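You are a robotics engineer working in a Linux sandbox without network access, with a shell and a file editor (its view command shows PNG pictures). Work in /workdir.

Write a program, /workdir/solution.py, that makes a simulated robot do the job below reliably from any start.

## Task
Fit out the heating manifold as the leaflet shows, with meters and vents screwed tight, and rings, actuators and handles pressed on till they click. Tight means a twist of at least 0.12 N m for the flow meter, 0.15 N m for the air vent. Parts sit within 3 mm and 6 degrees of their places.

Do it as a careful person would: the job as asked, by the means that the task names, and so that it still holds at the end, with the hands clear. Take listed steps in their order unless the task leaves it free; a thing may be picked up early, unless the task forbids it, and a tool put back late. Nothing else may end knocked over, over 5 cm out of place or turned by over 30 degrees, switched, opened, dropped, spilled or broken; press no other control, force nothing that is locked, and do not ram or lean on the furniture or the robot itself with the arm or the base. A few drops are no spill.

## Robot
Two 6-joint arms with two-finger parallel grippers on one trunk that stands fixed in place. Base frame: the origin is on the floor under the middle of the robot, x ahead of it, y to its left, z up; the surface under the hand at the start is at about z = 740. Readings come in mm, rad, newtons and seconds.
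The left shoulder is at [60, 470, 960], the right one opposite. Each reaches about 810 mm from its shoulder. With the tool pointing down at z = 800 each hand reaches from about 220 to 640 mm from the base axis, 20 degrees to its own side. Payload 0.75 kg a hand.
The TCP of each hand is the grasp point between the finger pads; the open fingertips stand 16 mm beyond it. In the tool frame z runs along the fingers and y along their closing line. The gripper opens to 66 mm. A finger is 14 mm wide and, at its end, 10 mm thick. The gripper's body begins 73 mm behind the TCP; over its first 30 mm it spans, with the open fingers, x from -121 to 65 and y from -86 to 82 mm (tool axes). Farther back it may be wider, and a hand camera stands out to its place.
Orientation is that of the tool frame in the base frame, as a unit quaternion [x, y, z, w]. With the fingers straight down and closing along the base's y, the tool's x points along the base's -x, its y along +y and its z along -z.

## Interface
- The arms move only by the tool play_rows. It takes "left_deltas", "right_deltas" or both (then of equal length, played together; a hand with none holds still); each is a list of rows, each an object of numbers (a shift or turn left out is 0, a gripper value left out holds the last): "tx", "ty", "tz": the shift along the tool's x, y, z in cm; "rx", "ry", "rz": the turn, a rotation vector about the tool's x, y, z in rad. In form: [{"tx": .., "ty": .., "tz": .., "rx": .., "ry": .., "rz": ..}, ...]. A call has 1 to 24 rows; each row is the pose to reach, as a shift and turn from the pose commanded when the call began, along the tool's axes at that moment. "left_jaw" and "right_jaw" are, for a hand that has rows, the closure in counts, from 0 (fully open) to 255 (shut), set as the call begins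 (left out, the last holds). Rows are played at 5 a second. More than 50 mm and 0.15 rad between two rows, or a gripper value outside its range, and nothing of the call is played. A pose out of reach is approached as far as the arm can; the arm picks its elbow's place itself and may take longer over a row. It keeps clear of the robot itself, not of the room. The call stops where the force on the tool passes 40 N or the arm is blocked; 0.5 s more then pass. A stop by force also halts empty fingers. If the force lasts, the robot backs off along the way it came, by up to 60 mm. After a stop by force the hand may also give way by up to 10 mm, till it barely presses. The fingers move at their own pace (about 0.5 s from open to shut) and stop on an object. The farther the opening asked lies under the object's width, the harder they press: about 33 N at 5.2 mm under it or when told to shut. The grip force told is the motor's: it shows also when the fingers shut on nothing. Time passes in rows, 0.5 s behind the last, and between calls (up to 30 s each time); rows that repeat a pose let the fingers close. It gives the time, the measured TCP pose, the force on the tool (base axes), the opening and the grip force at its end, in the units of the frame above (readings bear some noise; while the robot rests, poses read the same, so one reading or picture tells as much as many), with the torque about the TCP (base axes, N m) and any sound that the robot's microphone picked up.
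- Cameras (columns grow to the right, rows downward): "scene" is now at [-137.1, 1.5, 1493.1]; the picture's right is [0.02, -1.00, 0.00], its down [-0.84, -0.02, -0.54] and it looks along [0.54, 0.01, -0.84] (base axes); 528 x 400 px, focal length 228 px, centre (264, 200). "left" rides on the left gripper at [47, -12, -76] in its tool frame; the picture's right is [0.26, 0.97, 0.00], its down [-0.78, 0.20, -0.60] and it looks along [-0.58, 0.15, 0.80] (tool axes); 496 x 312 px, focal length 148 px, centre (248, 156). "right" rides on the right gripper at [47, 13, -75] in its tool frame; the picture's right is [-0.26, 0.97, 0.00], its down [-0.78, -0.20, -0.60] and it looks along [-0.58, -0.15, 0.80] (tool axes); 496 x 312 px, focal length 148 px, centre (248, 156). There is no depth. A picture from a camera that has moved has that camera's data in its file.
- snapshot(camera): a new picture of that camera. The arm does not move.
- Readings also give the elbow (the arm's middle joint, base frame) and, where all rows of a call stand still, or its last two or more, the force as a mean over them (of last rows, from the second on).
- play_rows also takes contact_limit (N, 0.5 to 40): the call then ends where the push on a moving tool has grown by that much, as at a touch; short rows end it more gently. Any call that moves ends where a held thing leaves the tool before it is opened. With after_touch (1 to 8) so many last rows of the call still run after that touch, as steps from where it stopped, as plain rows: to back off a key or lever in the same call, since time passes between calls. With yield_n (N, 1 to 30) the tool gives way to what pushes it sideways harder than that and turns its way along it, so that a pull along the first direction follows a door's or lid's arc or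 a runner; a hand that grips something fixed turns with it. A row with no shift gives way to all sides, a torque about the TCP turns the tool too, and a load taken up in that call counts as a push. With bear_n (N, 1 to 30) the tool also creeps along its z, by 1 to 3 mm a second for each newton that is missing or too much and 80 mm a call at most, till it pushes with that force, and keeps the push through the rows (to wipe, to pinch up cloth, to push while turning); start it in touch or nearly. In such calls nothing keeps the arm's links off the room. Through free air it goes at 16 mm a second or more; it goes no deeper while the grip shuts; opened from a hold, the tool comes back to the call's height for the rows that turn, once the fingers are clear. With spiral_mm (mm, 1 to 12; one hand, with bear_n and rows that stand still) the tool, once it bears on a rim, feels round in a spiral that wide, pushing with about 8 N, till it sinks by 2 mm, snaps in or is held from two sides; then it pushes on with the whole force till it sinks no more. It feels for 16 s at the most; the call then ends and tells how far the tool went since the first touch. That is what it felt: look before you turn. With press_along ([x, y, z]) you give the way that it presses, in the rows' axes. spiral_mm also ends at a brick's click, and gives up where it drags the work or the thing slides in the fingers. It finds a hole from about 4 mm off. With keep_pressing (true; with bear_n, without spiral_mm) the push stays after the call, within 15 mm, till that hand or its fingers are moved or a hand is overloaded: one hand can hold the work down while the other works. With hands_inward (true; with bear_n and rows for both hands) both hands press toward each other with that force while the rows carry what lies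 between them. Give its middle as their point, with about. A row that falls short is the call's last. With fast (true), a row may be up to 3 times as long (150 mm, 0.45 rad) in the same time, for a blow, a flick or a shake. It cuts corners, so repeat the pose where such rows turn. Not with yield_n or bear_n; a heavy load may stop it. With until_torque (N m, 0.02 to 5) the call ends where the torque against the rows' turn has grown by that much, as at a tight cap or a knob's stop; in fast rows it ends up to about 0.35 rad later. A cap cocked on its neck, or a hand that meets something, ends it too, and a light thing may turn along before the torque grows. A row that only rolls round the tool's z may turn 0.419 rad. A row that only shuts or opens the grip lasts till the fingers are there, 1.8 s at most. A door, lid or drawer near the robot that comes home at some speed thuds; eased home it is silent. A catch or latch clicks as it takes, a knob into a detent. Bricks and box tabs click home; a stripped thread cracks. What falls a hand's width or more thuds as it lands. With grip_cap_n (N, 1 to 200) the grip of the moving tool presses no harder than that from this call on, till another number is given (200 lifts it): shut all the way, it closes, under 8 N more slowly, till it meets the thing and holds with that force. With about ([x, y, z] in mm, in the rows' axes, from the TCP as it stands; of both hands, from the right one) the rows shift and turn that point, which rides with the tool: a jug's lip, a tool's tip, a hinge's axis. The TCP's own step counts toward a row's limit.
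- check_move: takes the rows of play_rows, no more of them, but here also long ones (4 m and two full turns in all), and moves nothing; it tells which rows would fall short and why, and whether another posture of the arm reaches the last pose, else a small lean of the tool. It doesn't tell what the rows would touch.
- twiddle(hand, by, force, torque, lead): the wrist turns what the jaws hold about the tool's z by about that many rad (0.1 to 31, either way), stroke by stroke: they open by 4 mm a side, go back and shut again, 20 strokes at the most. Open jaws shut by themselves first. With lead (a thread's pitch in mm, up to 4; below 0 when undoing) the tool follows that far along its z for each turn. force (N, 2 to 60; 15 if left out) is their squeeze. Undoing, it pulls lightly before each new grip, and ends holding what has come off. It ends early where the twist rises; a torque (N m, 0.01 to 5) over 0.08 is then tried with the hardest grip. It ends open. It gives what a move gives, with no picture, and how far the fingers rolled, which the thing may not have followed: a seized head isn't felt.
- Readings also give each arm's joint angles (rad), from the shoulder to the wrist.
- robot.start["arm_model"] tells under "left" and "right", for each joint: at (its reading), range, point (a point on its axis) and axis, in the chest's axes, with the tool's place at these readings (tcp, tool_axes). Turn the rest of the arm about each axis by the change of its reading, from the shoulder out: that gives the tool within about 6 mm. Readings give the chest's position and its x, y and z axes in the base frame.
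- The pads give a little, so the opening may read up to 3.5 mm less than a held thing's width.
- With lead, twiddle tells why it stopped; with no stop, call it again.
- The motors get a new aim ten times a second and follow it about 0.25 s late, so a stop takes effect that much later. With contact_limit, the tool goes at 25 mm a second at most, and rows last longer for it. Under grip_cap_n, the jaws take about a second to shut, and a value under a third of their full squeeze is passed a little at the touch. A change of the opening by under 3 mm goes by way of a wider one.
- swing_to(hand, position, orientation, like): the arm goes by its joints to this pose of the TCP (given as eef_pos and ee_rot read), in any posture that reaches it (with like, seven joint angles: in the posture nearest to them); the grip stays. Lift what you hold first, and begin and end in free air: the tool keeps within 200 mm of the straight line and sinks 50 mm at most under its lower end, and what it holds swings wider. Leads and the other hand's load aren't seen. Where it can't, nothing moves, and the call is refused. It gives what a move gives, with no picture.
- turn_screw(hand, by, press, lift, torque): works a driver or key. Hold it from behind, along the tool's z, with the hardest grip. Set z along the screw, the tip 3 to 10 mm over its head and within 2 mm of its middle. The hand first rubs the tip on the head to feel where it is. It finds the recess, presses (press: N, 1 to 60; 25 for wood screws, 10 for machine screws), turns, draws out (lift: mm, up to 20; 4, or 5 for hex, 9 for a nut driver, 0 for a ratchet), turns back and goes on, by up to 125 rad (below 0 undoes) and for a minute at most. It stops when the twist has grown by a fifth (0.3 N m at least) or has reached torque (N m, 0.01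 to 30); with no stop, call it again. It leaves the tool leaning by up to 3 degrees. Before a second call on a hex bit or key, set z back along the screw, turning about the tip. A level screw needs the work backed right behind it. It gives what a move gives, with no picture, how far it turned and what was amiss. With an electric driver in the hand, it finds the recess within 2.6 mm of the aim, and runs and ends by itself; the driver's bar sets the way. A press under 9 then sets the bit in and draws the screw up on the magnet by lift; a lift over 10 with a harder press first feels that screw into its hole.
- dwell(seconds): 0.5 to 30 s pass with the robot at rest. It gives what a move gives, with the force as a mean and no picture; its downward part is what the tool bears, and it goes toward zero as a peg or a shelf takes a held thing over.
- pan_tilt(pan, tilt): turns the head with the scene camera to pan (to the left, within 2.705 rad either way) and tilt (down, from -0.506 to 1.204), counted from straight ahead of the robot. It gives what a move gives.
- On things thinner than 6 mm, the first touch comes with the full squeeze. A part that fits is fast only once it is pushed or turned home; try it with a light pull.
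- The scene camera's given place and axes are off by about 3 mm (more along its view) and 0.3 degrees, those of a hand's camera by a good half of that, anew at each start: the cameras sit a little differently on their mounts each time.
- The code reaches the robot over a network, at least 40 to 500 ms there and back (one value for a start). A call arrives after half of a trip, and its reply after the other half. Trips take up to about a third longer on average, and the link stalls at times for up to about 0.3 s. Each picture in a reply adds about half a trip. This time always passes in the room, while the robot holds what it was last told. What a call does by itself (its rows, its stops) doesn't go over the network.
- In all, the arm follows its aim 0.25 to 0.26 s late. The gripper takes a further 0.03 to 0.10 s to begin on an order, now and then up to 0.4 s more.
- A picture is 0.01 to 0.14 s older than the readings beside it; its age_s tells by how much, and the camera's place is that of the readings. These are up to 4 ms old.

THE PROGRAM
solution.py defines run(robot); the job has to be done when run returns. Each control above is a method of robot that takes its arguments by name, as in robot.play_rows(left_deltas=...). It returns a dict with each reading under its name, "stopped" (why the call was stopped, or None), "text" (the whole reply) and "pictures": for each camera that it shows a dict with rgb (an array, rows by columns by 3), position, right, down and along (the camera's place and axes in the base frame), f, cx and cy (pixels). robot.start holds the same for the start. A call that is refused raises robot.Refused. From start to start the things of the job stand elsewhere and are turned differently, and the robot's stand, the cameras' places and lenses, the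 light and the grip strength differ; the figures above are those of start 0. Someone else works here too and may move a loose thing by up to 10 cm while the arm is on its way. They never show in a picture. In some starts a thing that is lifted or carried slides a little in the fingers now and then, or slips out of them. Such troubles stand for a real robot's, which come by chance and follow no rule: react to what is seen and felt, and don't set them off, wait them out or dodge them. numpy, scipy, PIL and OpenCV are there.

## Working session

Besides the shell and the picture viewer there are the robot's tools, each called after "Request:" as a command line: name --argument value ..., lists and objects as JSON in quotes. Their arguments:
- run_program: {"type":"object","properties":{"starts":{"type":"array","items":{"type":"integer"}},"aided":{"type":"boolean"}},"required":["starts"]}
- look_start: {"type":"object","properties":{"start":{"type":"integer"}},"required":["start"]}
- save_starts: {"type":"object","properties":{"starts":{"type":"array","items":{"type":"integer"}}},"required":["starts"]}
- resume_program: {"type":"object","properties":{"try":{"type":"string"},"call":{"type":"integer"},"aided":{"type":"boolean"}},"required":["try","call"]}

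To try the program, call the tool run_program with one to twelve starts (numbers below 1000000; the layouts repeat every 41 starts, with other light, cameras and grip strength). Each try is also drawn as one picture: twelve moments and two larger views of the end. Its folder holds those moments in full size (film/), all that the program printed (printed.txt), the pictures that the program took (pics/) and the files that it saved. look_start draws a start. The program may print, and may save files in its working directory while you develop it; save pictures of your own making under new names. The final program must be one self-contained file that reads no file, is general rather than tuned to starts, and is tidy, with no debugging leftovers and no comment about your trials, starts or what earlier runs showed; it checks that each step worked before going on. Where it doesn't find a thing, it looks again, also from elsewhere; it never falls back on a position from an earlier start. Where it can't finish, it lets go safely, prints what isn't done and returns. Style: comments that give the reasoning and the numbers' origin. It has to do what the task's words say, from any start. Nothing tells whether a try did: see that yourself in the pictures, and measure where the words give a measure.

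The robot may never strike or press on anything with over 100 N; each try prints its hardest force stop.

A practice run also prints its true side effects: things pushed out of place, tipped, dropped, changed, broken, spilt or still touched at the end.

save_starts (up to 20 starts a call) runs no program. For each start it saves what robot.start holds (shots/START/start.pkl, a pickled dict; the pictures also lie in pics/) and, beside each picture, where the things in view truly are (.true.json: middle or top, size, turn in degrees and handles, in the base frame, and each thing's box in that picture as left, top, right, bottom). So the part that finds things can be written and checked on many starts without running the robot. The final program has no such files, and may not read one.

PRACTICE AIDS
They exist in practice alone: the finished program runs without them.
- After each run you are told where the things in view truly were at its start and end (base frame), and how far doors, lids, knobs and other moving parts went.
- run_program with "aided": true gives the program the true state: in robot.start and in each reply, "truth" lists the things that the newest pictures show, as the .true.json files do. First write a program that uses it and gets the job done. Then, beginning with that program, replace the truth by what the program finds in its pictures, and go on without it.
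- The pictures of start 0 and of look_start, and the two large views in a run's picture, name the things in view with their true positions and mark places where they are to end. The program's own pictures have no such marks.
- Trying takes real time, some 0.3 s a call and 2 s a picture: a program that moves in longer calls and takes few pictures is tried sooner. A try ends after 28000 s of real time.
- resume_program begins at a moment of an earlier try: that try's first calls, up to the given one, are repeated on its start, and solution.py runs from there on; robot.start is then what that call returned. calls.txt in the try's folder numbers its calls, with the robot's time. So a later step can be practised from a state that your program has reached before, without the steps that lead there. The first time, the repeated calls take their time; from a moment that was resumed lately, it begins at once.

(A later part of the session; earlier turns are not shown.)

```bash
cd /workdir; cat src/i_job.py; cat devrun.py
```

```text
from h_work import *  # DEV

# ---------------------------------------------------------------- the job

class NotFound(Exception):
    """The kit could not be made out, so nothing more can be done."""


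class Job(Hands):
    ATTEMPTS = 20      # troubles that one seat may meet before the job is given up

    def __init__(self, robot):
        super().__init__(robot)
        self.searches = 0
        self.sought = dict.fromkeys(KINDS, 0)      # how many parts of each kind have been sought in vain
        self.troubles = (Trouble, robot.Refused, np.linalg.LinAlgError)

    # -------- finding everything

    def survey_poses(self, arm, seed, count=16):
        """Varied postures high over the arm's side of the table: the calibration needs every joint moved widely."""
        random, heights, found = np.random.default_rng(seed), Heights(self.scene.solids()), []
        while len(found) < count:
            position = random.uniform([280, -520 if arm.sign > 0 else -80, 940], [520, 120 if arm.sign > 0 else 440, 1000])
            outward = np.arctan2(*(position - arm.shoulder)[1::-1])
            lean = random.uniform(0, 0.6) * heading(random.uniform(0, 2 * np.pi))
            t = pointing_down(position, outward + random.uniform(-2.6, 2.6), lean)
            ahead = position + t[:3, 2] * (position[2] - TABLE_Z) / -t[2, 2]
            if arm.reaches(t) and abs(arm.joints(t)[3]) < 1.6 and ahead[0] > 300 and heights.free_to_travel(t[None], arm)[0]:
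                found.append(arm.joints(t))
        return arm.true(np.array(sorted(found, key=lambda q: q[5])))

    def survey_views(self, seed):
        views = []
        for arm in self.arms:
            for t in self.survey_poses(arm, seed):
                try:
                    self.travel(arm, t)
                    views.append(arm.look())
                except self.troubles as trouble:
                    note("survey:", trouble)
        return views

    def survey(self, calibrating):
        """Finds the kit afresh, at first also calibrating the arms; if that fails, takes more pictures from elsewhere."""
        views, self.scene.located = [], False
        for seed in range(3):
            views += self.survey_views(seed)
            if calibrating:
                pairs, miss = calibrate(self.arms, views)
                note("calibration: %d pairs agree, to %.2f mm" % (pairs, miss))
                if pairs < 600 or miss > 1.2:
                    continue
                self.scene.table_edge = cloth_edge(views)
            self.scene.things = []
            for view in views:
                self.scene.observe(view)
            if self.scene.locate():
                self.find_leaflet()
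                return
        raise NotFound("the manifold and the board were not found")

    def find_leaflet(self):
        """Looks behind the kit, where the leaflet's corners are to be expected, till both have shown."""
        for yaw, y in itertools.product((0.0, 0.7, -0.7), (-470, -50)):
            if not self.scene.leaflet_feet():
                self.look_over(apply(self.scene.board.pose, [[180, y, 0]])[0], yaw, 110)

    def search(self, kind):
        """Looks all over the work area, outward from where a part of this kind was last, till none is missing."""
        board, manifold = self.scene.board.pose, self.scene.manifold.pose
        points = np.vstack([apply(board, [[x, y, 0] for y in (-200, -60, 80, 220, 340) for x in (-130, 10, 150)]),
                            apply(manifold, [[x, y, 0] for x in (-90, 30, 150) for y in (-140, 0, 130)])])
        last, yaw = self.last_seen.get(kind, board[:3, 3]), (0.0, 1.6, -1.6, 2.6)[self.searches % 4]
        self.searches += 1
        for point in [last] + sorted(points, key=lambda point: norm(point - last)):
            self.look_over(point, yaw, 30)
            # What has been seen just once is looked at from other sides, which either bears it out or not.
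            for side in (1.2, -1.2):
                for thing in self.scene.parts(kind):
                    if thing.belief < 1.5:
                        self.look_over(thing.middle, yaw + side, 30)
            if self.scene.missing(kind) <= 0:
                return

    def take_stock(self):
        """A part that has gone astray may lie in the way, so it is sought at once, though only once."""
        while self.suspects:
            point = self.suspects.pop()
            for yaw in (0.0, 1.3):
                self.look_over(point, yaw, 60)
        for kind in KINDS:
            if self.scene.missing(kind) > self.sought[kind]:
                note("looking for a %s" % kind.name)
                self.search(kind)
            self.sought[kind] = max(0, self.scene.missing(kind))

    # -------- going on

    def advance(self, seat, attempt):
        """Takes the next step toward a finished seat."""
        if seat.filled:
            self.inspect(seat)
            if seat.thread:
                self.tighten(seat)
            seat.done = True
            return
        self.take_stock()
        # From the side, a cap's two ends look alike.
        for thing, yaw in itertools.product(self.scene.parts(seat.kind), (0.0, 1.6, -1.6)):
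            if thing.odds < 3 and thing.kind is not RING:
                self.look_over(thing.middle, yaw, 80)
        plan = self.planner.next_step(seat)
        if plan is None:
            for thing in self.scene.parts(seat.kind):
                thing.doubt()
                self.look_over(thing.middle, attempt % 3 - 1.0)
            if self.scene.missing(seat.kind) > 0 or attempt % 4 == 3:
                self.search(seat.kind)
            raise Trouble("no %s could be got at" % seat.kind.name)
        note("%s: the %s arm goes for the %s at %s" % (seat.name, plan.arm.side, plan.thing.kind.name, plan.thing.middle.round()))
        if isinstance(plan, Drag):
            self.drag(plan)
            return
        self.pick(plan)
        if plan.rest is not None:
            self.set_down(plan.arm, plan.rest)
        elif plan.seat is None:
            self.put_away(plan.arm, plan.avoid)
        else:
            try:
                self.fit(plan.arm, seat)
            except Stuck as trouble:
                note(trouble)
                self.fit(plan.arm, seat)

    def recover(self):
        """Brings the hands back to free air, empty, and looks at what is under them."""
        for arm in self.arms:
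            if arm not in self.parked:
                if arm.jaw == 255 and not arm.load:
                    arm.grip(arm.opening + 8)
                self.rise(arm)
        if self.scene.lost:
            self.survey(calibrating=False)
        for arm in self.arms:
            if arm.load:
                self.feel_load(arm)
                self.put_away(arm)
            if arm not in self.parked:
                arm.aim_jaws(FULL_OPENING)
                arm.stay(3)
                self.scene.observe(arm.look())

    def complete(self, seat):
        """Works at a seat till it is done, or has met too many troubles."""
        attempt, shaken = 0, False
        self.planner.setbacks = []
        for _ in range(3 * self.ATTEMPTS):
            if seat.done or attempt == self.ATTEMPTS:
                break
            try:
                if shaken or self.scene.lost:
                    self.recover()
                    shaken = False
                self.advance(seat, attempt)
            except self.troubles as trouble:
                note(trouble)
                attempt, shaken = attempt + 1, True
        return seat.done

    def work(self):
        self.survey(calibrating=True)
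        if all(self.complete(seat) for seat in self.scene.seats):
            # What merely sits in or on its place may have been shifted by the later steps.
            for seat in self.scene.seats:
                if seat.kind in (THERMOMETER, CAP):
                    seat.done = False
                    self.complete(seat)

    def withdraw(self):
        """Leaves the hands empty and clear of the work, whatever has gone before."""
        for _ in range(3):
            try:
                if self.scene.located and any(arm.load or arm.jaw == 255 for arm in self.arms):
                    self.recover()
                for arm in self.arms:
                    self.park(arm)
                return
            except (NotFound, *self.troubles) as trouble:
                note(trouble)


def run(robot):
    job = Job(robot)
    try:
        job.work()
    except NotFound as trouble:
        note(trouble)
    finally:
        job.withdraw()
        for seat in job.scene.seats:
            if not seat.done:
                print("not done:", seat.name)
"""practice wrapper: logs, records pictures with the truth, checkpoints"""
import os; os.environ['OMP_NUM_THREADS']=os.environ['OPENBLAS_NUM_THREADS']='1'
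from dev import *
import a_base,b_arm,c_calib,d_kit,e_net,f_scene,g_plan,h_work,i_job,traceback,copy
from i_job import *
cv2.setNumThreads(1)
NAMES=['flow meter','lock ring','valve insert','valve actuator','air vent','dial thermometer','blue wing handle','red wing handle','inlet cap']
class S: robot=None; job=None; pics=0; board=None; known=[]; off=np.zeros(3)
def dnote(*w): log('[%d p%d t%.0f c%.0f]'%(S.robot.n,S.pics,S.robot.last['clock'],time.process_time()),*w)
for m in (a_base,b_arm,c_calib,d_kit,e_net,f_scene,g_plan,h_work,i_job): m.note=dnote
_look=Arm.look
def look(a):
    v=_look(a); v.truth=S.robot.truth; sc=S.job.scene; S.pics+=1; v.number=S.pics
    with open('views.pkl','ab') as f: pickle.dump(dict(png=cv2.imencode('.png',v.rgb)[1],f=v.f,q=v.q,side=a.side,opening=a.opening,truth=v.truth,call=S.robot.n,tag='near' if sc.located else 'survey',
        held=a.load and (a.load.kind.index,a.load.gripped,a.load.pose),filled=[s.filled+s.done for s in sc.seats],manifold=copy.copy(sc.manifold.state),boardstate=copy.copy(sc.board.state),
        things=[(t.mark,t.pose,t.belief) for t in sc.things if t.kind]),f)
    return v
Arm.look=look
def truth_propose(eyes,v):
    out=[]; T=list(v.truth)
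    if not S.job.scene.located:
        B=pose([S.board[0]-.5,S.board[1],740]); M=B@pose([0,-437,0],turn(-np.pi/2*EZ))
        out+=[Sighting(m,apply(F,[p])[0]) for F,ms in((B,BOARD_MARKS),(M,MANIFOLD_MARKS)) for m,p in [(m,p[:3,3] if p.ndim>1 else p) for m,p in ms]]
    for t in T:
        c=np.array(t['centre'],float)
        if t['name'] in NAMES:
            k=NAMES.index(t['name']); w=heading(np.array(t['yaw']*DEG)); a=t['tilt']*DEG
            if t['tilt']<8 or t['tilt']>172: out.append(Sighting(k,c,EZ*np.sign(np.cos(a)),w))
            elif k in(6,7): out+=[Sighting(k,c,R@EZ,R@w) for R in [turn(heading(np.array(t['yaw']*DEG+np.pi/2*j))*a) for j in range(4)]]
            else: out+=[Sighting(k,c,heading(z)*np.sin(a)+EZ*np.cos(a)) for z in np.arange(6)*np.pi/3]
        elif 'pack' in t['name']: out.append(Sighting(PACK,c))
    if S.leaflet:
        t=S.leaflet; a=t['yaw']*DEG; e,b=heading(np.array(a)),heading(np.array(a+np.pi/2)); out+=[Sighting(CORNER,np.array(t['centre'])*[1,1,0]-g*e*210-b*96.5+740*EZ,g*e) for g in(1,-1)]
    return [s for s in out if v.shows(s.middle,450)]
def checkpoint(job):
    sc=job.scene; os.makedirs('ck',exist_ok=True)
    st=dict(arms=[(a.shoulder,a.mount,a.unknowns,a.command,a.command_known,a.jaw,a in job.parked) for a in job.arms],seats=[(s.filled,s.done) for s in sc.seats],fix=[(f.state,f.weight) for f in(sc.manifold,sc.board)],edge=sc.table_edge,
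            things=[{k:v for k,v in t.__dict__.items() if k not in('scene','kind')} for t in sc.things],board=S.board,leaflet=S.leaflet)
    pickle.dump(st,open('ck/%d.pkl'%S.robot.n,'wb'))
def restore(job,path):
    st=pickle.load(open(path,'rb')); sc=job.scene; S.board,S.leaflet=st['board'],st['leaflet']
    for a,(sh,m,u,c,k,j,p) in zip(job.arms,st['arms']):
        a.shoulder,a.mount=sh,m; a.calibrate(u); a.read(S.robot.start); a.command,a.command_known,a.jaw=c,k,j
        if p: job.parked.add(a)
    for s,(f,d) in zip(sc.seats,st['seats']): s.filled,s.done=f,d
    for f,(s,w) in zip((sc.manifold,sc.board),st['fix']): f.state,f.weight=s,w
    sc.table_edge=st['edge']; sc.located=True
    for d in st['things']: t=Thing.__new__(Thing); t.__dict__.update(d); t.scene=sc; t.kind=KINDS[t.mark] if t.mark<PORT else None; sc.things.append(t)
def truth_of(kind,p):
    c=[t for t in S.robot.truth or [] if t['name']==NAMES[kind.index]]
    return min(c,key=lambda t:norm(t['centre']-p)) if c else None
Rec.yaw=lambda r,kind,arm:(lambda t:t and (t['yaw'],t['centre'][2]))(truth_of(kind,arm.tool[:3,3]))
def tell(tag,arm):
    if not arm.load: return
    p=(arm.tool@arm.load.pose); t=truth_of(arm.load.kind,p[:3,3]); ch=arm.load.pose[:3,3]-arm.load.gripped[:3,3]
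    dnote('  ',tag,'w %.1f'%arm.opening,'slid',ch[[0,2]].round(1),'%.1f'%(apart(arm.load.pose,arm.load.gripped)[1]/DEG),*(('true-est',(t['centre']-p[:3,3]).round(1),'tilt',t['tilt'],'%.0f'%(angle(p[:3,2],EZ)/DEG)) if t else ()))
class DevJob(Job):
    def advance(s,seat,n):
        checkpoint(s)
        if S.robot.n>S.limit or s.scene.seats.index(seat)>=S.seats: raise SystemExit
        super().advance(seat,n)
        if seat.done:
            p=s.scene.seat_pose(seat)[:3,3]; t=truth_of(seat.kind,p); dnote('DONE',seat.name,*(((t['centre']-p).round(1),t['tilt']) if t else ()))
    def trace(s,tag,arm,left=None):
        if left is None:
            p=s.scene.seat_pose(arm)[:3,3]; t=truth_of(arm.kind,p); dnote('  ',tag,*(((t['centre']-p).round(1),t['tilt']) if t else ()))
        else: tell('%s left %.1f F %s'%(tag,left,arm.force.round()),arm)
    def survey(s,calibrating):
        if S.resume and calibrating: return restore(s,S.resume)
        if not calibrating: dnote('RESURVEY',s.scene.manifold.missed,s.scene.board.missed)
        super().survey(calibrating); sc=s.scene; pickle.dump([(a.shoulder,a.mount,a.unknowns) for a in s.arms],open('cal.pkl','wb'))
        dnote('board',sc.board.state,'manifold',sc.manifold.state,'edge',sc.table_edge,'parts',[len(sc.parts(k)) for k in KINDS],'weak',[(t.mark,t.middle.round().tolist(),round(t.belief,1)) for t in sc.things if t.belief<2],'corner',[(t.middle.round().tolist(),t.axis.round(2).tolist()) for t in sc.things if t.mark==CORNER])
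    def aim(s,arm,high):
        r=super().aim(arm,high); tell('aim %s marks %d %s'%('' if r else 'UNSEEN',s.scene.manifold.agreeing,s.scene.manifold.state*[1,1,57.3]),arm); return r
    def let_go(s,arm,o): tell('release',arm); super().let_go(arm,o)
def go(robot,resume=None,limit=4000,seats=99,cheat=False,practice=False):
    t0=time.time(); robot=S.robot=Rec(robot); S.resume,S.limit,S.seats=resume,limit,seats; T=robot.truth or []
    S.board=next((t['centre'] for t in T if t['name']=='manifold kit board'),None); S.leaflet=next((t for t in T if t['name']=='manifold leaflet'),None)
    if resume: robot.start['pictures']=None; init=Arm.__init__
    if cheat: Eyes.propose=truth_propose
    try:
        if resume:
            def arm_init(a,r,side): a.robot,a.side,a.jaw,a.load,a.clicked=r,side,0,None,False; Kinematics.__init__(a,side,[0,0,0],np.eye(4))
            Arm.__init__=arm_init
        job=S.job=(Practice if practice else DevJob)(robot)
        if not resume:
            if T: robot.pan_tilt(pan=2.5,tilt=0.0); robot.snapshot(camera='scene')
            robot.pan_tilt(pan=-.35,tilt=.8)
            if cheat and (S.board is None or S.leaflet is None):
                for t in json_truth(): S.board=t['centre'] if t['name']=='manifold kit board' else S.board; S.leaflet=t if t['name']=='manifold leaflet' else S.leaflet
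        job.work(); job.withdraw()
    except SystemExit: pass
    except Exception: log(traceback.format_exc())
    dnote('END real %.0f s; not done:'%(time.time()-t0),[s.name for s in S.job.scene.seats if not s.done][:2])
def json_truth():
    s=int(os.getcwd().split('start')[-1]); s=100+(s-100)%41; D=pickle.load(open('/workdir/data/A%d.pkl'%s,'rb')); return D['first']+[t for v in D['views'] for t in v['truth']]
class Practice(DevJob):
    W=np.array([1.2,.7,1.8,3,1.2,2.6,.5,.5,1.8])
    def shuffle(s,rng):
        sc,P=s.scene,s.planner; T=[t for t in sc.parts() if t.belief>1]
        w=np.array([s.W[t.mark]*(.25 if t.axis[2]<-.7 else 1.5 if t.axis[2]<.7 else 1) for t in T]); th=T[rng.choice(len(T),p=w/w.sum())]; kind=th.kind
        g=P.square[kind]; c,F=P.takings(th,g); c=c+g['cost']
        if not np.isfinite(c).any(): return
        lean=np.arccos(-(F@g['tool'])[...,2,2].clip(-1,1)); want=rng.choice([90,115,180],p=[.4,.3,.3] if th.axis[2]>.7 else [.1,.1,.8] if kind in(ACTUATOR,THERMOMETER,CAP,INSERT,BLUE_HANDLE,RED_HANDLE) else [.6,.4,0])
        b=np.unravel_index((c*.5-(4*g['tool'][:,2,2] if want>100 else 1.5*np.nan_to_num(lean))+rng.uniform(0,1.2,c.shape)).argmin(),c.shape); arm=s.arms[b[0]]
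        dnote('shuffle',kind.name,th.middle.round(),'tilt %.0f'%(angle(th.axis,EZ)/DEG)); P.setbacks=[]; s.pick(Plan(0,th,arm,g[b[1]],F[b])); load=arm.load
        v=arm.look(); load.observe(sc.eyes,v); H=Heights(sc.solids())
        for rep in range(4):
            spot=apply(sc.board.pose,[[rng.uniform(-130,120),rng.uniform(-190,230),0]])[0]
            tools=np.array([pointing_down(spot,rng.uniform(0,7),rng.uniform(0,1.05)**.5*heading(np.array(rng.uniform(0,7)))) for _ in range(500)]); tools[:,:2,3]+=rng.normal(0,40,(500,2))
            pts=np.concatenate([apply(tools@load.pose,kind.points),finger_points(tools,load.width+8)],1); tools=shifted(tools,(2.5-H.gap(pts,1))[:,None]*EZ); part=tools@load.pose
            high=apply(part,kind.points)[...,2].min(1)-754; cost=P.rate([arm],H,tools,load.width,eased=1)[0]*.15+np.abs(np.arccos(part[:,2,2].clip(-1,1))/DEG-want)/20+np.maximum(high-12,0)/12+9*(part[:,0,3]<sc.table_edge+70)
            if cost.min()<7: break
        else: return s.put_away(arm)
        s.travel(arm,tools[cost.argmin()]); p=arm.tool@load.pose; t=truth_of(kind,p[:3,3]); a=p[:3,2]; tilt=angle(a,EZ)/DEG
        with open('hints.pkl','ab') as f: pickle.dump(dict(call=S.robot.n,k=kind.index,pose=p,tilt=tilt,truth=t),f)
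        s.let_go(arm,min(66,load.width+16)); s.rise(arm); y=rng.uniform(0,7)
        for j in range(3): s.look_over(p[:3,3]*[1,1,0]+760*EZ,(y+2.1*j+np.pi)%(2*np.pi)-np.pi,rng.uniform(0,110),arm if norm(arm.shoulder-p[:3,3])<680 else None)
        t=truth_of(kind,p[:3,3]); u=min(sc.parts(kind),key=lambda u:norm(u.middle-p[:3,3]),default=None)
        dnote('   lies',kind.name,'want',want,'let go at %.0f'%tilt,'true',t and t['tilt'],*(('seen %.0f'%(angle(u.axis,EZ)/DEG),'off %.0f'%norm(u.middle-t['centre']),'turned %.0f'%(angle(u.axis*[1,1,0],a*[1,1,0])/DEG)) if u and t else ()))
    def work(s):
        s.survey(True); rng=np.random.default_rng(int(os.getcwd().split('start')[-1]))
        for seat in s.scene.seats:
            if seat.kind is CAP:
                s.ATTEMPTS=4; s.complete(seat)
        for seat in s.scene.seats:
            if seat.filled: seat.filled=seat.done=False; s.scene.expect(CAP,s.scene.seat_pose(seat),5)
        for i in range(200):
            if S.robot.n>S.limit: break
            try:
                try: s.shuffle(rng)
                except s.troubles as e: dnote(e); s.recover()
            except s.troubles as e: dnote(e)
```

```bash
cd /workdir; cat src/e_net.py src/f_scene.py
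```

```text
from d_kit import *  # DEV

# ---------------------------------------------------------------- finding things in a picture
#
# Two small convolutional nets, trained on pictures of the kit, do the seeing: the finder proposes
# where things are, and the refiner corrects a guessed pose from a cut-out around it.

class Net:
    """A layer (weights, biases) folds square cells into one; (weights, biases, weights) is a residual block."""

    def __init__(self, layers):
        self.layers = layers

    def __call__(self, pictures, conditions):
        x = pictures.astype(np.float32) * np.float32(4 / 255) - np.float32(1.8)
        for weights, biases, *back in self.layers:
            count, rows, columns, depth = x.shape
            side = round((len(weights) / depth) ** 0.5)
            if back:
                padded = np.pad(x, ((0, 0), (side // 2,) * 2, (side // 2,) * 2, (0, 0)))
                cells = np.lib.stride_tricks.sliding_window_view(padded, (side, side), (1, 2)).transpose(0, 1, 2, 4, 5, 3)
            else:
                cells = x.reshape(count, rows // side, side, columns // side, side, depth).swapaxes(2, 3)
            y = (cells.reshape(-1, len(weights)) @ weights).reshape(*cells.shape[:3], -1)
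            y += (conditions.astype(np.float32) @ biases)[:, None, None]
            x = x + (np.maximum(y, 0).reshape(-1, y.shape[3]) @ back[0]).reshape(x.shape) if back else y
        return x


def chart_rays(points, distance):
    """Rays (in the chart's axes) through points of a stereographic chart, given in pixels from its middle.

    This projection keeps shapes, so a part looks alike anywhere in the wide picture; things at
    the given distance get one pixel a millimetre.
    """
    p = points / (2 * distance)
    stretch = 1 + p[..., :1] ** 2 + p[..., 1:] ** 2
    return np.concatenate([2 * p, 2 - stretch], -1) / stretch


def chart(view, axes, distance, points):
    """The picture redrawn at these points of a chart about the ray axes[:, 2]."""
    rays = chart_rays(points, np.float32(distance)) @ (axes.T @ view.camera[:3, :3]).astype(np.float32)
    source = rays[..., :2] / np.maximum(rays[..., 2:], 0.05) * np.float32(view.f) + view.centre.astype(np.float32)
    return cv2.remap(view.rgb, source, None, cv2.INTER_LINEAR)


def pixel_grid(corner, size):
    return np.dstack(np.meshgrid(*(np.arange(n, dtype=np.float32) + np.float32(c) for c, n in zip(corner, size))))


def is_winged(mark):
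    return (mark == BLUE_HANDLE.index) | (mark == RED_HANDLE.index)


class Sighting:
    """A pose of a thing of class mark. weight and axis_weight are the inverse covariances of middle and axis."""

    def __init__(self, mark, middle, axis=EZ, wing=EY, spread=10.0, axis_spread=1.0):
        self.mark, self.middle, self.axis, self.wing = mark, middle, axis, wing
        self.weight, self.axis_weight = np.eye(3) / spread ** 2, np.eye(3) / axis_spread ** 2
        self.evidence = -3.0     # the finder's log odds for it
        self.seen = 0.0          # how sure the refiner is that the thing is there
        self.blur = 0.0          # how unsure it is of the pose, for choosing between two readings
        self.odds = 0.0          # log odds that the axis points to the part's top rather than to its foot

    def axis_toward(self, direction):
        return -self.axis if self.axis @ direction < 0 else self.axis

    def odds_toward(self, direction):
        """What it adds to the log odds that the part's top lies that way. Pictures share their errors, hence the limit."""
        return min(self.odds, 5.0) * (self.axis @ direction)

    @property
    def pose(self):
        """A round part's y is taken level, as fingers can best close on it that way."""
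        return tool_pose(self.middle, self.axis, self.wing if is_winged(self.mark) else np.cross(EZ, self.axis) + 1e-6 * EY)


class Eyes:
    # Pixels a millimetre in the refiner's cut-out, so that each class about fills it.
    ZOOM = np.array([0.76, 1.6, 1.5, 0.88, 0.8, 1.15, 1.02, 1.02, 1.25, 1.3, 1.5, 1.5, 1.0, 1.0, 1.3, 0.6, 0.7])
    CUT_OUT = pixel_grid((-31.5, -31.5), (64, 64))
    CONE = 55 * DEG      # the finder looks this far from straight down

    def __init__(self):
        self.finder, self.refiner = map(Net, unpack_nets())

    def propose(self, view):
        """Rough poses of whatever the picture shows."""
        axes, distance = np.diag([1.0, -1.0, -1.0]), 1.1 * (view.eye[2] - TABLE_Z - 35)
        rays = view.rays(pixel_grid((0, 0), np.array(view.rgb.shape[1::-1]) // 8 + 1) * 8).reshape(-1, 3) @ axes
        rays = rays[rays[:, 2] > np.cos(self.CONE)]
        if len(rays) < 100:
            return []
        points = 2 * distance * rays[:, :2] / (1 + rays[:, 2:])
        points = pixel_grid(points.min(0), (np.ptp(points, axis=0) // 8 + 2) * 8)
        out = self.finder(chart(view, axes, distance, points)[None], np.ones((1, 1)))[0]
        # For each cell of 8 x 8 pixels and each class: evidence, shift, scale, axis, doubled wing angle.
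        out = out.reshape(*out.shape[:2], CLASSES, 9)
        evidence = np.ascontiguousarray(out[..., 0])
        found = []
        for row, column, mark in np.argwhere((evidence > -1.5) & (evidence == cv2.dilate(evidence, np.ones((3, 3))))):
            o = out[row, column, mark].astype(float)
            ray = chart_rays(points[8 * row, 8 * column] + 3.5 + 8 * o[1:3], distance)
            local, half = axes @ swing(EZ, ray), np.arctan2(o[8], o[7]) / 2
            wing, sight = local @ heading(half), axes @ ray
            found.append(Sighting(mark, view.eye + sight * distance * 2 / (1 + ray[2]) * np.exp(-o[3] / 5),
                                  unit(local @ o[4:7]), unit(wing - sight * wing[2] / sight[2])))
            found[-1].evidence = o[0]
        return found

    def refine(self, view, guesses, rounds=2):
        """Corrected sightings, one for each guess."""
        for _ in range(rounds):
            guesses = [better for first in range(0, len(guesses), 8) for better in self.correct(view, guesses[first:first + 8])]
        return guesses

    def best_reading(self, view, kind, poses):
        """The surest and sharpest sighting of a part from several guessed poses, of which the first is the likeliest."""
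        def surprise(s):
            return norm(s.middle - poses[0][:3, 3]) / 12 + angle(s.axis_toward(poses[0][:3, 2]), poses[0][:3, 2])

        sightings = self.refine(view, [Sighting(kind.index, t[:3, 3], t[:3, 2], t[:3, 1]) for t in poses], 4)
        return min(sightings, key=lambda s: s.blur - 4 * np.log(s.seen) + surprise(s) - 0.5 * (s is sightings[0]))

    def correct(self, view, guesses):
        """One round. Each cut-out is turned so that the guessed axis points up, and is also read mirrored."""
        pictures, conditions, charts = [], [], []
        for guess in guesses:
            ray, distance, mark = unit(guess.middle - view.eye), norm(guess.middle - view.eye), guess.mark
            axis = -guess.axis if mark == RING.index and guess.axis @ ray > 0 else guess.axis
            down = unit((np.cross(ray, guess.wing) if is_winged(mark) else ray * (axis @ ray) - axis) + 1e-6 * square_to(ray))
            down = -down if down @ axis > 0 else down
            axes = np.column_stack([np.cross(down, ray), down, ray])
            picture = chart(view, axes, distance * self.ZOOM[mark], self.CUT_OUT)
            a, w = axis @ axes, guess.wing @ axes * is_winged(mark)
            w = -w if w[0] < 0 else w
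            for mirror in (1, -1):
                condition = np.zeros(3 * CLASSES + 4)
                condition[mark:3 * CLASSES:CLASSES] = 1, a[1], a[2]
                condition[-4:] = mirror * a[0], w[0], mirror * w[2], 100 / distance - 0.6
                pictures.append(picture[:, ::mirror])
                conditions.append(condition)
            charts.append((axes, distance, a, w))
        out = self.refiner(np.array(pictures), np.array(conditions)).reshape(len(guesses), 2, -1).astype(float)
        # Outputs: evidence, shift (in 4 pixels), log range (in 1/12), change of axis and of wing
        # (in 1/4), the log spreads of shift, range, axis across the ray and axis along it, and
        # the log odds that the guess is end for end.
        out[:, 1, [1, 4, 8, 9]] *= -1
        better = []
        for guess, (axes, distance, a, w), o in zip(guesses, charts, out.mean(1)):
            zoom, mark = self.ZOOM[guess.mark], guess.mark
            distance_now = distance * np.exp(np.clip(o[3] / 12, -0.3, 0.3))
            s = Sighting(mark, view.eye + axes @ chart_rays(4 * o[1:3], distance * zoom) * distance_now, guess.axis)
            if not PORT <= mark <= PACK:
                s.axis = unit(axes @ (a + o[4:7] / 4))
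            if mark < PORT and mark != RING.index:      # a ring is the same either way up
                s.axis, s.odds = -s.axis if o[14] > 0 else s.axis, abs(o[14])
            if is_winged(mark):
                s.wing = unit(axes @ (w + o[7:10] / 4))
            # The calibration leaves 0.3 mm and 0.15 degrees, on top of what the net expects of itself.
            spread = np.exp(np.clip(o[10:14] - 1.5, -5, 2))
            across = np.hypot(3 * spread[0] / zoom, 0.3 + 0.0025 * distance)
            s.weight = axes / np.array([across, across, distance * np.hypot(spread[1] / 9, 0.012)]) ** 2 @ axes.T
            s.axis_weight = axes / np.hypot(spread[[2, 2, 3]] / 4, 0.02) ** 2 @ axes.T
            s.evidence, s.seen, s.blur = guess.evidence, 1 / (1 + np.exp(-np.clip(o[0], -20, 20))), o[10:14].sum()
            better.append(s)
        return better


def unpack_nets():  # DEV
    import pickle, os  # DEV
    nets = [pickle.load(open('/workdir/ml/' + n, 'rb')) for n in os.environ.get('NETS', 'D.pkl,F.pkl').split(',')]  # DEV
    nets[1][-1] = [np.pad(p, ((0, 0), (0, 15 - p.shape[1]))) for p in nets[1][-1]]  # DEV
    return nets  # DEV
from e_net import *  # DEV

# ---------------------------------------------------------------- what is where

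def misfit(difference, weight):
    """Squared length of a difference, in spreads."""
    return difference @ weight @ difference


def loosened(weight, spread):
    return np.linalg.inv(np.linalg.inv(weight) + spread ** 2 * np.eye(3))


def robust_mean(values, weights, start):
    """The weighted mean of vectors near start, and its weight; those some spreads off count little."""
    mean = start
    for _ in range(4):
        shares = [weight / (1 + misfit(value - mean, weight) / 8) for value, weight in zip(values, weights)]
        mean = np.linalg.solve(sum(shares), sum(share @ value for share, value in zip(shares, values)))
    return mean, sum(shares)


class Thing(Sighting):
    """Something that has been sighted, with its pose from all its sightings."""

    def __init__(self, sighting, scene):
        super().__init__(sighting.mark, sighting.middle, sighting.axis, sighting.wing)
        self.kind = KINDS[self.mark] if self.mark < PORT else None
        self.scene, self.sightings, self.belief = scene, [], 0.0
        self.add(sighting)

    def add(self, sighting):
        self.sightings = sorted(self.sightings, key=lambda s: -np.trace(s.axis_weight))[:11] + [sighting]
        # True things mostly get log odds over 3 from the finder, look-alikes under 1.
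        self.belief = min(self.belief + np.clip(sighting.evidence / 3, 0, 1), 4.0)
        self.middle, self.weight = robust_mean([s.middle for s in self.sightings], [s.weight for s in self.sightings], self.middle)
        self.fuse_axes()
        if self.kind:
            self.rest()
        elif self.mark == CORNER:
            covariance = np.linalg.inv(self.weight)
            self.middle = self.middle + covariance[2] * (TABLE_Z - self.middle[2]) / covariance[2, 2]

    def fuse_axes(self):
        """Starts from the line that most sightings agree with; a vote then tells the top from the foot."""
        def support(candidate):
            return sum(np.trace(s.axis_weight) ** 0.5 * np.exp(-(norm(np.cross(s.axis, candidate.axis)) / 0.35) ** 2)
                       for s in self.sightings)

        line = max(self.sightings, key=support).axis
        axis, self.axis_weight = robust_mean([s.axis_toward(line) for s in self.sightings],
                                             [s.axis_weight for s in self.sightings], line)
        vote = sum(s.odds_toward(line) for s in self.sightings) + 0.01 * line[2]
        self.axis, self.odds = unit(-axis if vote < 0 else axis), abs(vote)
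        if is_winged(self.mark):
            self.wing = np.linalg.eigh(sum(np.trace(s.weight) * np.outer(s.wing, s.wing) for s in self.sightings))[1][:, 2]

    def rest(self):
        """Sharpens the pose by what holds the part up: a picture tells height less well than the flat table does."""
        tilt = angle(self.axis, EZ) / DEG
        floors, level = self.scene.floors_at(self.middle, self.kind.radius + 2)
        # Only these tilts are stable on level ground; in a sleeve or at an edge others are, too.
        nearest = min([0, 180] + list(self.kind.rests), key=lambda rest: abs(rest - tilt))
        if abs(nearest - tilt) < (12 if level else 4):
            self.axis = unit(self.axis * [1, 1, 0] + 1e-9 * EX) * np.sin(nearest * DEG) + EZ * np.cos(nearest * DEG)
        if is_winged(self.mark) and abs(self.wing[2]) < 0.12:
            self.wing = unit(self.wing * [1, 1, 0])
        covariance = np.linalg.inv(self.weight)
        gap = min((floor + self.kind.lowest(self.pose[:3, :3]) - self.middle[2] for floor in floors), key=abs)
        variance = covariance[2, 2] + (0.5 if level else 1.0) ** 2
        if abs(gap) < 1.5 + 2.5 * variance ** 0.5:
            self.middle = self.middle + covariance[2] * gap / variance
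            self.weight = self.weight + np.outer(EZ, EZ) / (variance - covariance[2, 2])

    def doubt(self, touched=False):
        """Lets the next pictures decide where it is; if it was touched, also how it lies."""
        if touched:
            self.sightings = [Sighting(self.mark, self.middle, self.axis, self.wing, 3.0, 0.3)]
            self.sightings[0].odds = self.odds / 2
        for s in self.sightings:
            s.middle, s.weight = self.middle, np.eye(3) / (4.0 * len(self.sightings))
        self.weight = np.eye(3) / 4.0


class Fixture:
    """The manifold or the board: a known pattern of marks, standing on the table at some x, y and yaw."""

    def __init__(self):
        self.state, self.weight = None, None
        self.agreeing = 0      # marks that the last picture showed in their places
        self.missed = 0        # marks looked for in vain since it was last seen well

    @property
    def pose(self):
        return pose([*self.state[:2], TABLE_Z], turn(self.state[2] * EZ))

    def find(self, things, marks, least):
        """Tries every yaw with every thing as every mark of its class; keeps the pose that explains the most."""
        pairs = [(thing, local[:3, 3]) for thing in things for mark, local in marks
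                 if thing.mark == mark and abs(thing.middle[2] - TABLE_Z - local[2, 3]) < 10]
        if len(pairs) < least:
            return False
        seen, local = np.array([t.middle[:2] for t, _ in pairs]), np.array([local for _, local in pairs])
        worth = np.array([min(thing.belief, 3) for thing, _ in pairs])
        best = (0,)
        for yaw in np.arange(0, 360, 1.5) * DEG:
            origins = seen - (local @ turn(yaw * EZ).T)[:, :2]
            distances = norm(origins[:, None] - origins)
            scores = np.exp(-(distances / 5) ** 2) @ worth
            if scores.max() > best[0]:
                best = scores.max(), [*origins[scores.argmax()], yaw], distances[scores.argmax()] < 7
        if np.sum(best[2]) < least:
            return False
        self.state, self.weight, self.missed = np.array(best[1]), np.diag([0.01, 0.01, 100.0]), 0
        self.update([pair for pair, agrees in zip(pairs, best[2]) if agrees])
        return True

    def update(self, pairs):
        """Takes in (sighting, where that lies in the fixture's frame) pairs; returns how many agree."""
        before, weight, agreeing = self.state, self.weight, 0
        for _ in range(5):
            weight, pull, agreeing = self.weight.copy(), self.weight @ (before - self.state), 0
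            for sighting, local in pairs:
                lever = self.pose[:3, :3] @ local
                miss = sighting.middle - self.pose[:3, 3] - lever
                slope = np.column_stack([EX, EY, np.cross(EZ, lever)])
                off = misfit(miss, sighting.weight)
                share = slope.T @ sighting.weight / (1 + off / 6)
                weight, pull, agreeing = weight + share @ slope, pull + share @ miss, agreeing + (off < 20)
            self.state = self.state + np.linalg.solve(weight, pull)
        self.weight = weight
        return agreeing

    def doubt(self, spread):
        """It may have shifted by this much, and turned by as much at 150 mm from its middle."""
        self.weight = np.linalg.inv(np.linalg.inv(self.weight) + np.diag([spread, spread, spread / 150]) ** 2)


class Scene:
    """Keeps track of the manifold, the board, the loose parts and whatever else is in the way."""

    def __init__(self):
        self.eyes, self.seats = Eyes(), leaflet_steps()
        self.manifold, self.board = Fixture(), Fixture()
        self.things = []
        self.table_edge = 0.0      # x of the table's near edge
        self.located = False       # whether the manifold and the board have been found

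    @property
    def lost(self):
        """Whether a few pictures in a row have failed to show the manifold or the board where it was."""
        return max(self.manifold.missed, self.board.missed) > 24

    def parts(self, kind=None):
        """The loose parts, the surest first."""
        return sorted((t for t in self.things if t.kind and kind in (None, t.kind)), key=lambda t: -t.belief)

    def forget(self, thing):
        self.things = [t for t in self.things if t is not thing]

    def expect(self, kind, placed, odds):
        """Notes a part that has just been set down."""
        sighting = Sighting(kind.index, placed[:3, 3], placed[:3, 2], placed[:3, 1], 2.0, 0.1)
        sighting.odds = odds
        self.things.append(Thing(sighting, self))
        self.things[-1].belief = 2.5

    def missing(self, kind):
        """How many more parts of a kind are needed than are known to lie about."""
        return sum(seat.kind is kind and not seat.filled for seat in self.seats) - sum(t.belief > 1.2 for t in self.parts(kind))

    def seat_pose(self, seat):
        return self.manifold.pose @ seat.local

    def seat_around(self, thing):
        """The open seat that a loose part has got into or onto, if any."""
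        for seat in self.seats:
            x, y, out = apply(inverse(self.seat_pose(seat)), [thing.middle])[0]
            if seat.kind is thing.kind and not seat.filled and np.hypot(x, y) < 12 and -6 < out < seat.mouth + 5:
                return seat
        return None

    def floors_at(self, point, radius):
        """The heights on which a part at this point may rest, and whether the ground there is level and bare."""
        if not self.located:
            return (TABLE_Z, TABLE_Z + BOARD_HEIGHT), False
        local = apply(inverse(self.board.pose), [point])[0]
        outside = np.max(np.abs(local[:2]) - BOARD_HALF)
        floors = [TABLE_Z] * int(outside > -radius) + [TABLE_Z + BOARD_HEIGHT] * int(outside < 4)
        by_sleeve = any(np.hypot(local[0] - x, local[1] - y) < r + radius for x, y, r, _ in SLEEVES)
        return floors, len(floors) == 1 and not by_sleeve

    def in_work_area(self, points):
        """The kit's own stretch of the table: from 75 mm past the manifold to 230 mm past the board."""
        return ((apply(inverse(self.manifold.pose), points)[..., 0] < 205)
                & np.all(apply(inverse(self.board.pose), points)[..., :2] < [330, 400], -1))

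    def plausible(self, sighting):
        """Whether a sighting can be what it is taken for, rather than a print on the leaflet or a fitted part."""
        height = sighting.middle[2] - TABLE_Z
        if not -25 < height < (35 if sighting.mark == CORNER else 215):
            return False
        if not self.located:
            return True
        local = apply(inverse(self.manifold.pose), [sighting.middle])[0]
        if sighting.mark >= PORT:
            return sighting.mark != CORNER or (-760 < local[0] < 160 and local[1] > 90)
        on_manifold = abs(local[0] + 40) < 185 and abs(local[1]) < 80
        if any(seat.filled and norm(local - seat.middle) < (22 if seat.kind.index == sighting.mark else 12) for seat in self.seats):
            return False
        # A bare port looks much like a ring or a cap.
        if (any(norm(local - mark + 4 * EZ) < 9 for _, mark in MANIFOLD_MARKS)
                and not any(seat.kind.index == sighting.mark and norm(local - seat.middle) < 15 for seat in self.seats)):
            return False
        return self.in_work_area([sighting.middle])[0] and (height < 75 or on_manifold)

    def manifold_marks(self):
        """The marks that are not covered, and the fitted parts that show well, as (class, pose in the manifold's frame)."""
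        filled = [seat for seat in self.seats if seat.filled]
        marks = [(mark, pose(local, swing(EZ, EX) if mark in (INLET, PLUG) else np.eye(3))) for mark, local in MANIFOLD_MARKS
                 if all(norm((local - seat.middle)[:2]) > 10 for seat in filled)]
        return marks + [(seat.kind.index, seat.local) for seat in filled if seat.done and seat.kind not in (RING, INSERT)]

    def observe(self, view, search=True):
        """Takes in a picture. Without search, only the manifold is looked at."""
        if self.located:
            self.follow(view, self.manifold, self.manifold_marks())
            if search:
                self.follow(view, self.board, BOARD_MARKS)
        if not search:
            return
        expected = [t for t in self.things if view.shows(t.middle, 420) and (t.kind or t.mark >= PACK or not self.located)]
        proposed = [p for p in self.eyes.propose(view) if not PORT <= p.mark <= SLEEVE or not self.located]
        for guess in proposed:
            if PORT <= guess.mark <= PACK:
                guess.axis = -EY if guess.mark in (INLET, PLUG) else EZ
        guesses = [s for s in self.eyes.refine(view, proposed + expected, 1) if s.seen > 0.1]
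        sightings = []
        for s in sorted(self.eyes.refine(view, guesses, 2), key=lambda s: s.blur):
            ray = unit(s.middle - view.eye)
            held = view.load and (norm(s.middle - (view.tool @ view.load.pose)[:3, 3]) < 35 or view.hides(s.middle))
            if s.seen > 0.5 and self.plausible(s) and not held:
                twin = next((o for o in sightings if o.mark == s.mark and norm(np.cross(o.middle - s.middle, ray)) < 9), s)
                twin.evidence = max(twin.evidence, s.evidence)
                sightings += [s] * (twin is s)
        unseen = list(expected)
        for s in sightings:
            offs = [misfit(s.middle - t.middle, np.linalg.inv(np.linalg.inv(s.weight) + np.linalg.inv(t.weight) + 2 * np.eye(3)))
                    if t.mark == s.mark else np.inf for t in self.things]
            if offs and min(offs) < 20:
                thing = self.things[np.argmin(offs)]
                thing.add(s)
                # The refiner alone takes too much for what it is told to expect, so the finder has to agree where it looks.
                if s.evidence > -1.5 or angle(thing.middle - view.eye, -EZ) > Eyes.CONE - 4 * DEG:
                    unseen = [t for t in unseen if t is not thing]
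            elif s.evidence > 0.7:
                self.things.append(Thing(s, self))
        for thing in unseen:
            if not view.hides(thing.middle):
                # A close look from above counts most; from afar, other parts may be in the way.
                thing.belief -= np.interp(norm((thing.middle - view.eye) * [1.6, 1.6, 1]), [220, 480], [1.6, 0.25])
        self.tidy()

    def follow(self, view, fixture, marks):
        """Corrects a fixture's pose by those of its marks that the picture shows."""
        marks = [(mark, local, fixture.pose @ local) for mark, local in marks]
        marks = [m for m in marks if view.shows(m[2][:3, 3], 330) and not view.hides(m[2][:3, 3])]
        sightings = self.eyes.refine(view, [Sighting(mark, t[:3, 3], t[:3, 2], t[:3, 1]) for mark, _, t in marks])
        fixture.doubt(0.3)
        fixture.agreeing = fixture.update([(s, m[1][:3, 3]) for s, m in zip(sightings, marks) if s.seen > 0.6])
        fixture.missed = 0 if fixture.agreeing >= max(2, 0.4 * len(marks)) else fixture.missed + len(marks)

    def tidy(self):
        """Drops what is no longer believed in, and the less certain of two parts in one place."""
        def clash(thing, surer):
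            if thing.kind and surer.kind:
                return surer.kind.contains(apply(inverse(surer.pose), [thing.middle]), 3)[0]
            return thing.mark == surer.mark and norm(thing.middle - surer.middle) < (10 if thing.mark < PACK else 30)

        kept = []
        for thing in sorted(self.things, key=lambda t: -t.belief):
            if thing.belief > 0.2 and not any(norm(thing.middle - t.middle) < 45 and clash(thing, t) for t in kept):
                kept.append(thing)
        self.things = kept

    def locate(self):
        """Finds the manifold and the board among the marks sighted so far."""
        self.located = self.manifold.find(self.things, self.manifold_marks(), 6) and self.board.find(self.things, BOARD_MARKS, 4)
        if self.located:
            self.things = [t for t in self.things if not PORT <= t.mark <= SLEEVE and self.plausible(t)]
            for thing in self.parts():
                thing.rest()
        return self.located

    def leaflet_feet(self):
        """The two foot corners of the kit's leaflet, the right one first, or None. They lie 420 mm apart, roughly along y."""
        corners = [t for t in self.things if t.mark == CORNER and t.belief > 0.6]
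        pairs = [(a, b) for a in corners for b in corners if abs(norm(b.middle - a.middle) - 420) < 15
                 and b.middle[1] - a.middle[1] > 395 and apply(inverse(self.board.pose), [b.middle])[0, 1] < 100]
        return max(pairs, key=lambda pair: pair[0].belief * pair[1].belief, default=None)

    def leaflets(self):
        """The poses of the standing leaflets, each at its right foot corner."""
        feet = self.leaflet_feet()
        if feet:
            standing = [(feet[0].middle, feet[1].middle - feet[0].middle)]
        else:      # not made out: take it to stand right behind the manifold and the board
            standing = [((self.board.pose @ pose([150, y, 0]))[:3, 3], EY) for y in (-560, -380)]
        # A corner farther to the left belongs to the neighbouring job's leaflet.
        standing += [(t.middle, EY) for t in self.things if t.mark == CORNER and t.belief > 1.5
                     and apply(inverse(self.board.pose), [t.middle])[0, 1] > 100]
        return [pose(corner, np.column_stack([unit(foot), unit(np.cross(foot, EZ)), EZ])) for corner, foot in standing]

    def solids(self, without=(), bare=None):
        """Everything that the hands must keep clear of, less some things and what the part on the seat bare will cover."""
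        stand = [block((0, 195), (-900, 900), (0, 840)), block((0, TRUNK_FRONT), (-250, 250), (0, 1600))]
        if not self.located:
            # Nothing is known: anything may stand as high as the manifold, bare or fitted, and a leaflet behind it.
            return np.concatenate([stand, [block((0, 900), (-900, 900), (0, TABLE_Z + 135 + 40 * self.seats[0].filled))],
                                   apply(pose([540, 900, TABLE_Z], turn(-np.pi / 2 * EZ)), LEAFLET_SOLIDS * [4.3, 1, 1])])
        manifold, board = self.manifold.pose, self.board.pose
        groups = [stand, apply(manifold, MANIFOLD_SOLIDS), apply(board, BOARD_SOLIDS),
                  # The neighbouring jobs on both sides.
                  apply(manifold, [block((205, 900), (-300, 500), (0, 130))]),
                  apply(board, [block((-300, 500), (400, 900), (0, 30)), block((225, 500), (400, 900), (0, 280))])]
        groups += [apply(self.seat_pose(seat), seat.kind.solids) for seat in self.seats if seat.filled]
        groups += [apply(leaflet, LEAFLET_SOLIDS) for leaflet in self.leaflets()]
        for thing in self.things:
            if thing.kind and thing not in without:
                groups.append(apply(thing.pose, thing.kind.solids))
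            elif thing.mark == PACK and thing.belief > 1.5:
                groups.append([post(43, 0, TABLE_Z + 20, thing.middle[:2])])
        solids = np.concatenate(groups)
        if bare is None:
            return solids
        cover = np.abs(apply(bare.local, bare.kind.points) - bare.middle).max(0)[:2] + 1
        return solids[np.any(np.abs(apply(inverse(manifold), solids) - bare.middle)[..., :2] > cover, (1, 2))]
```

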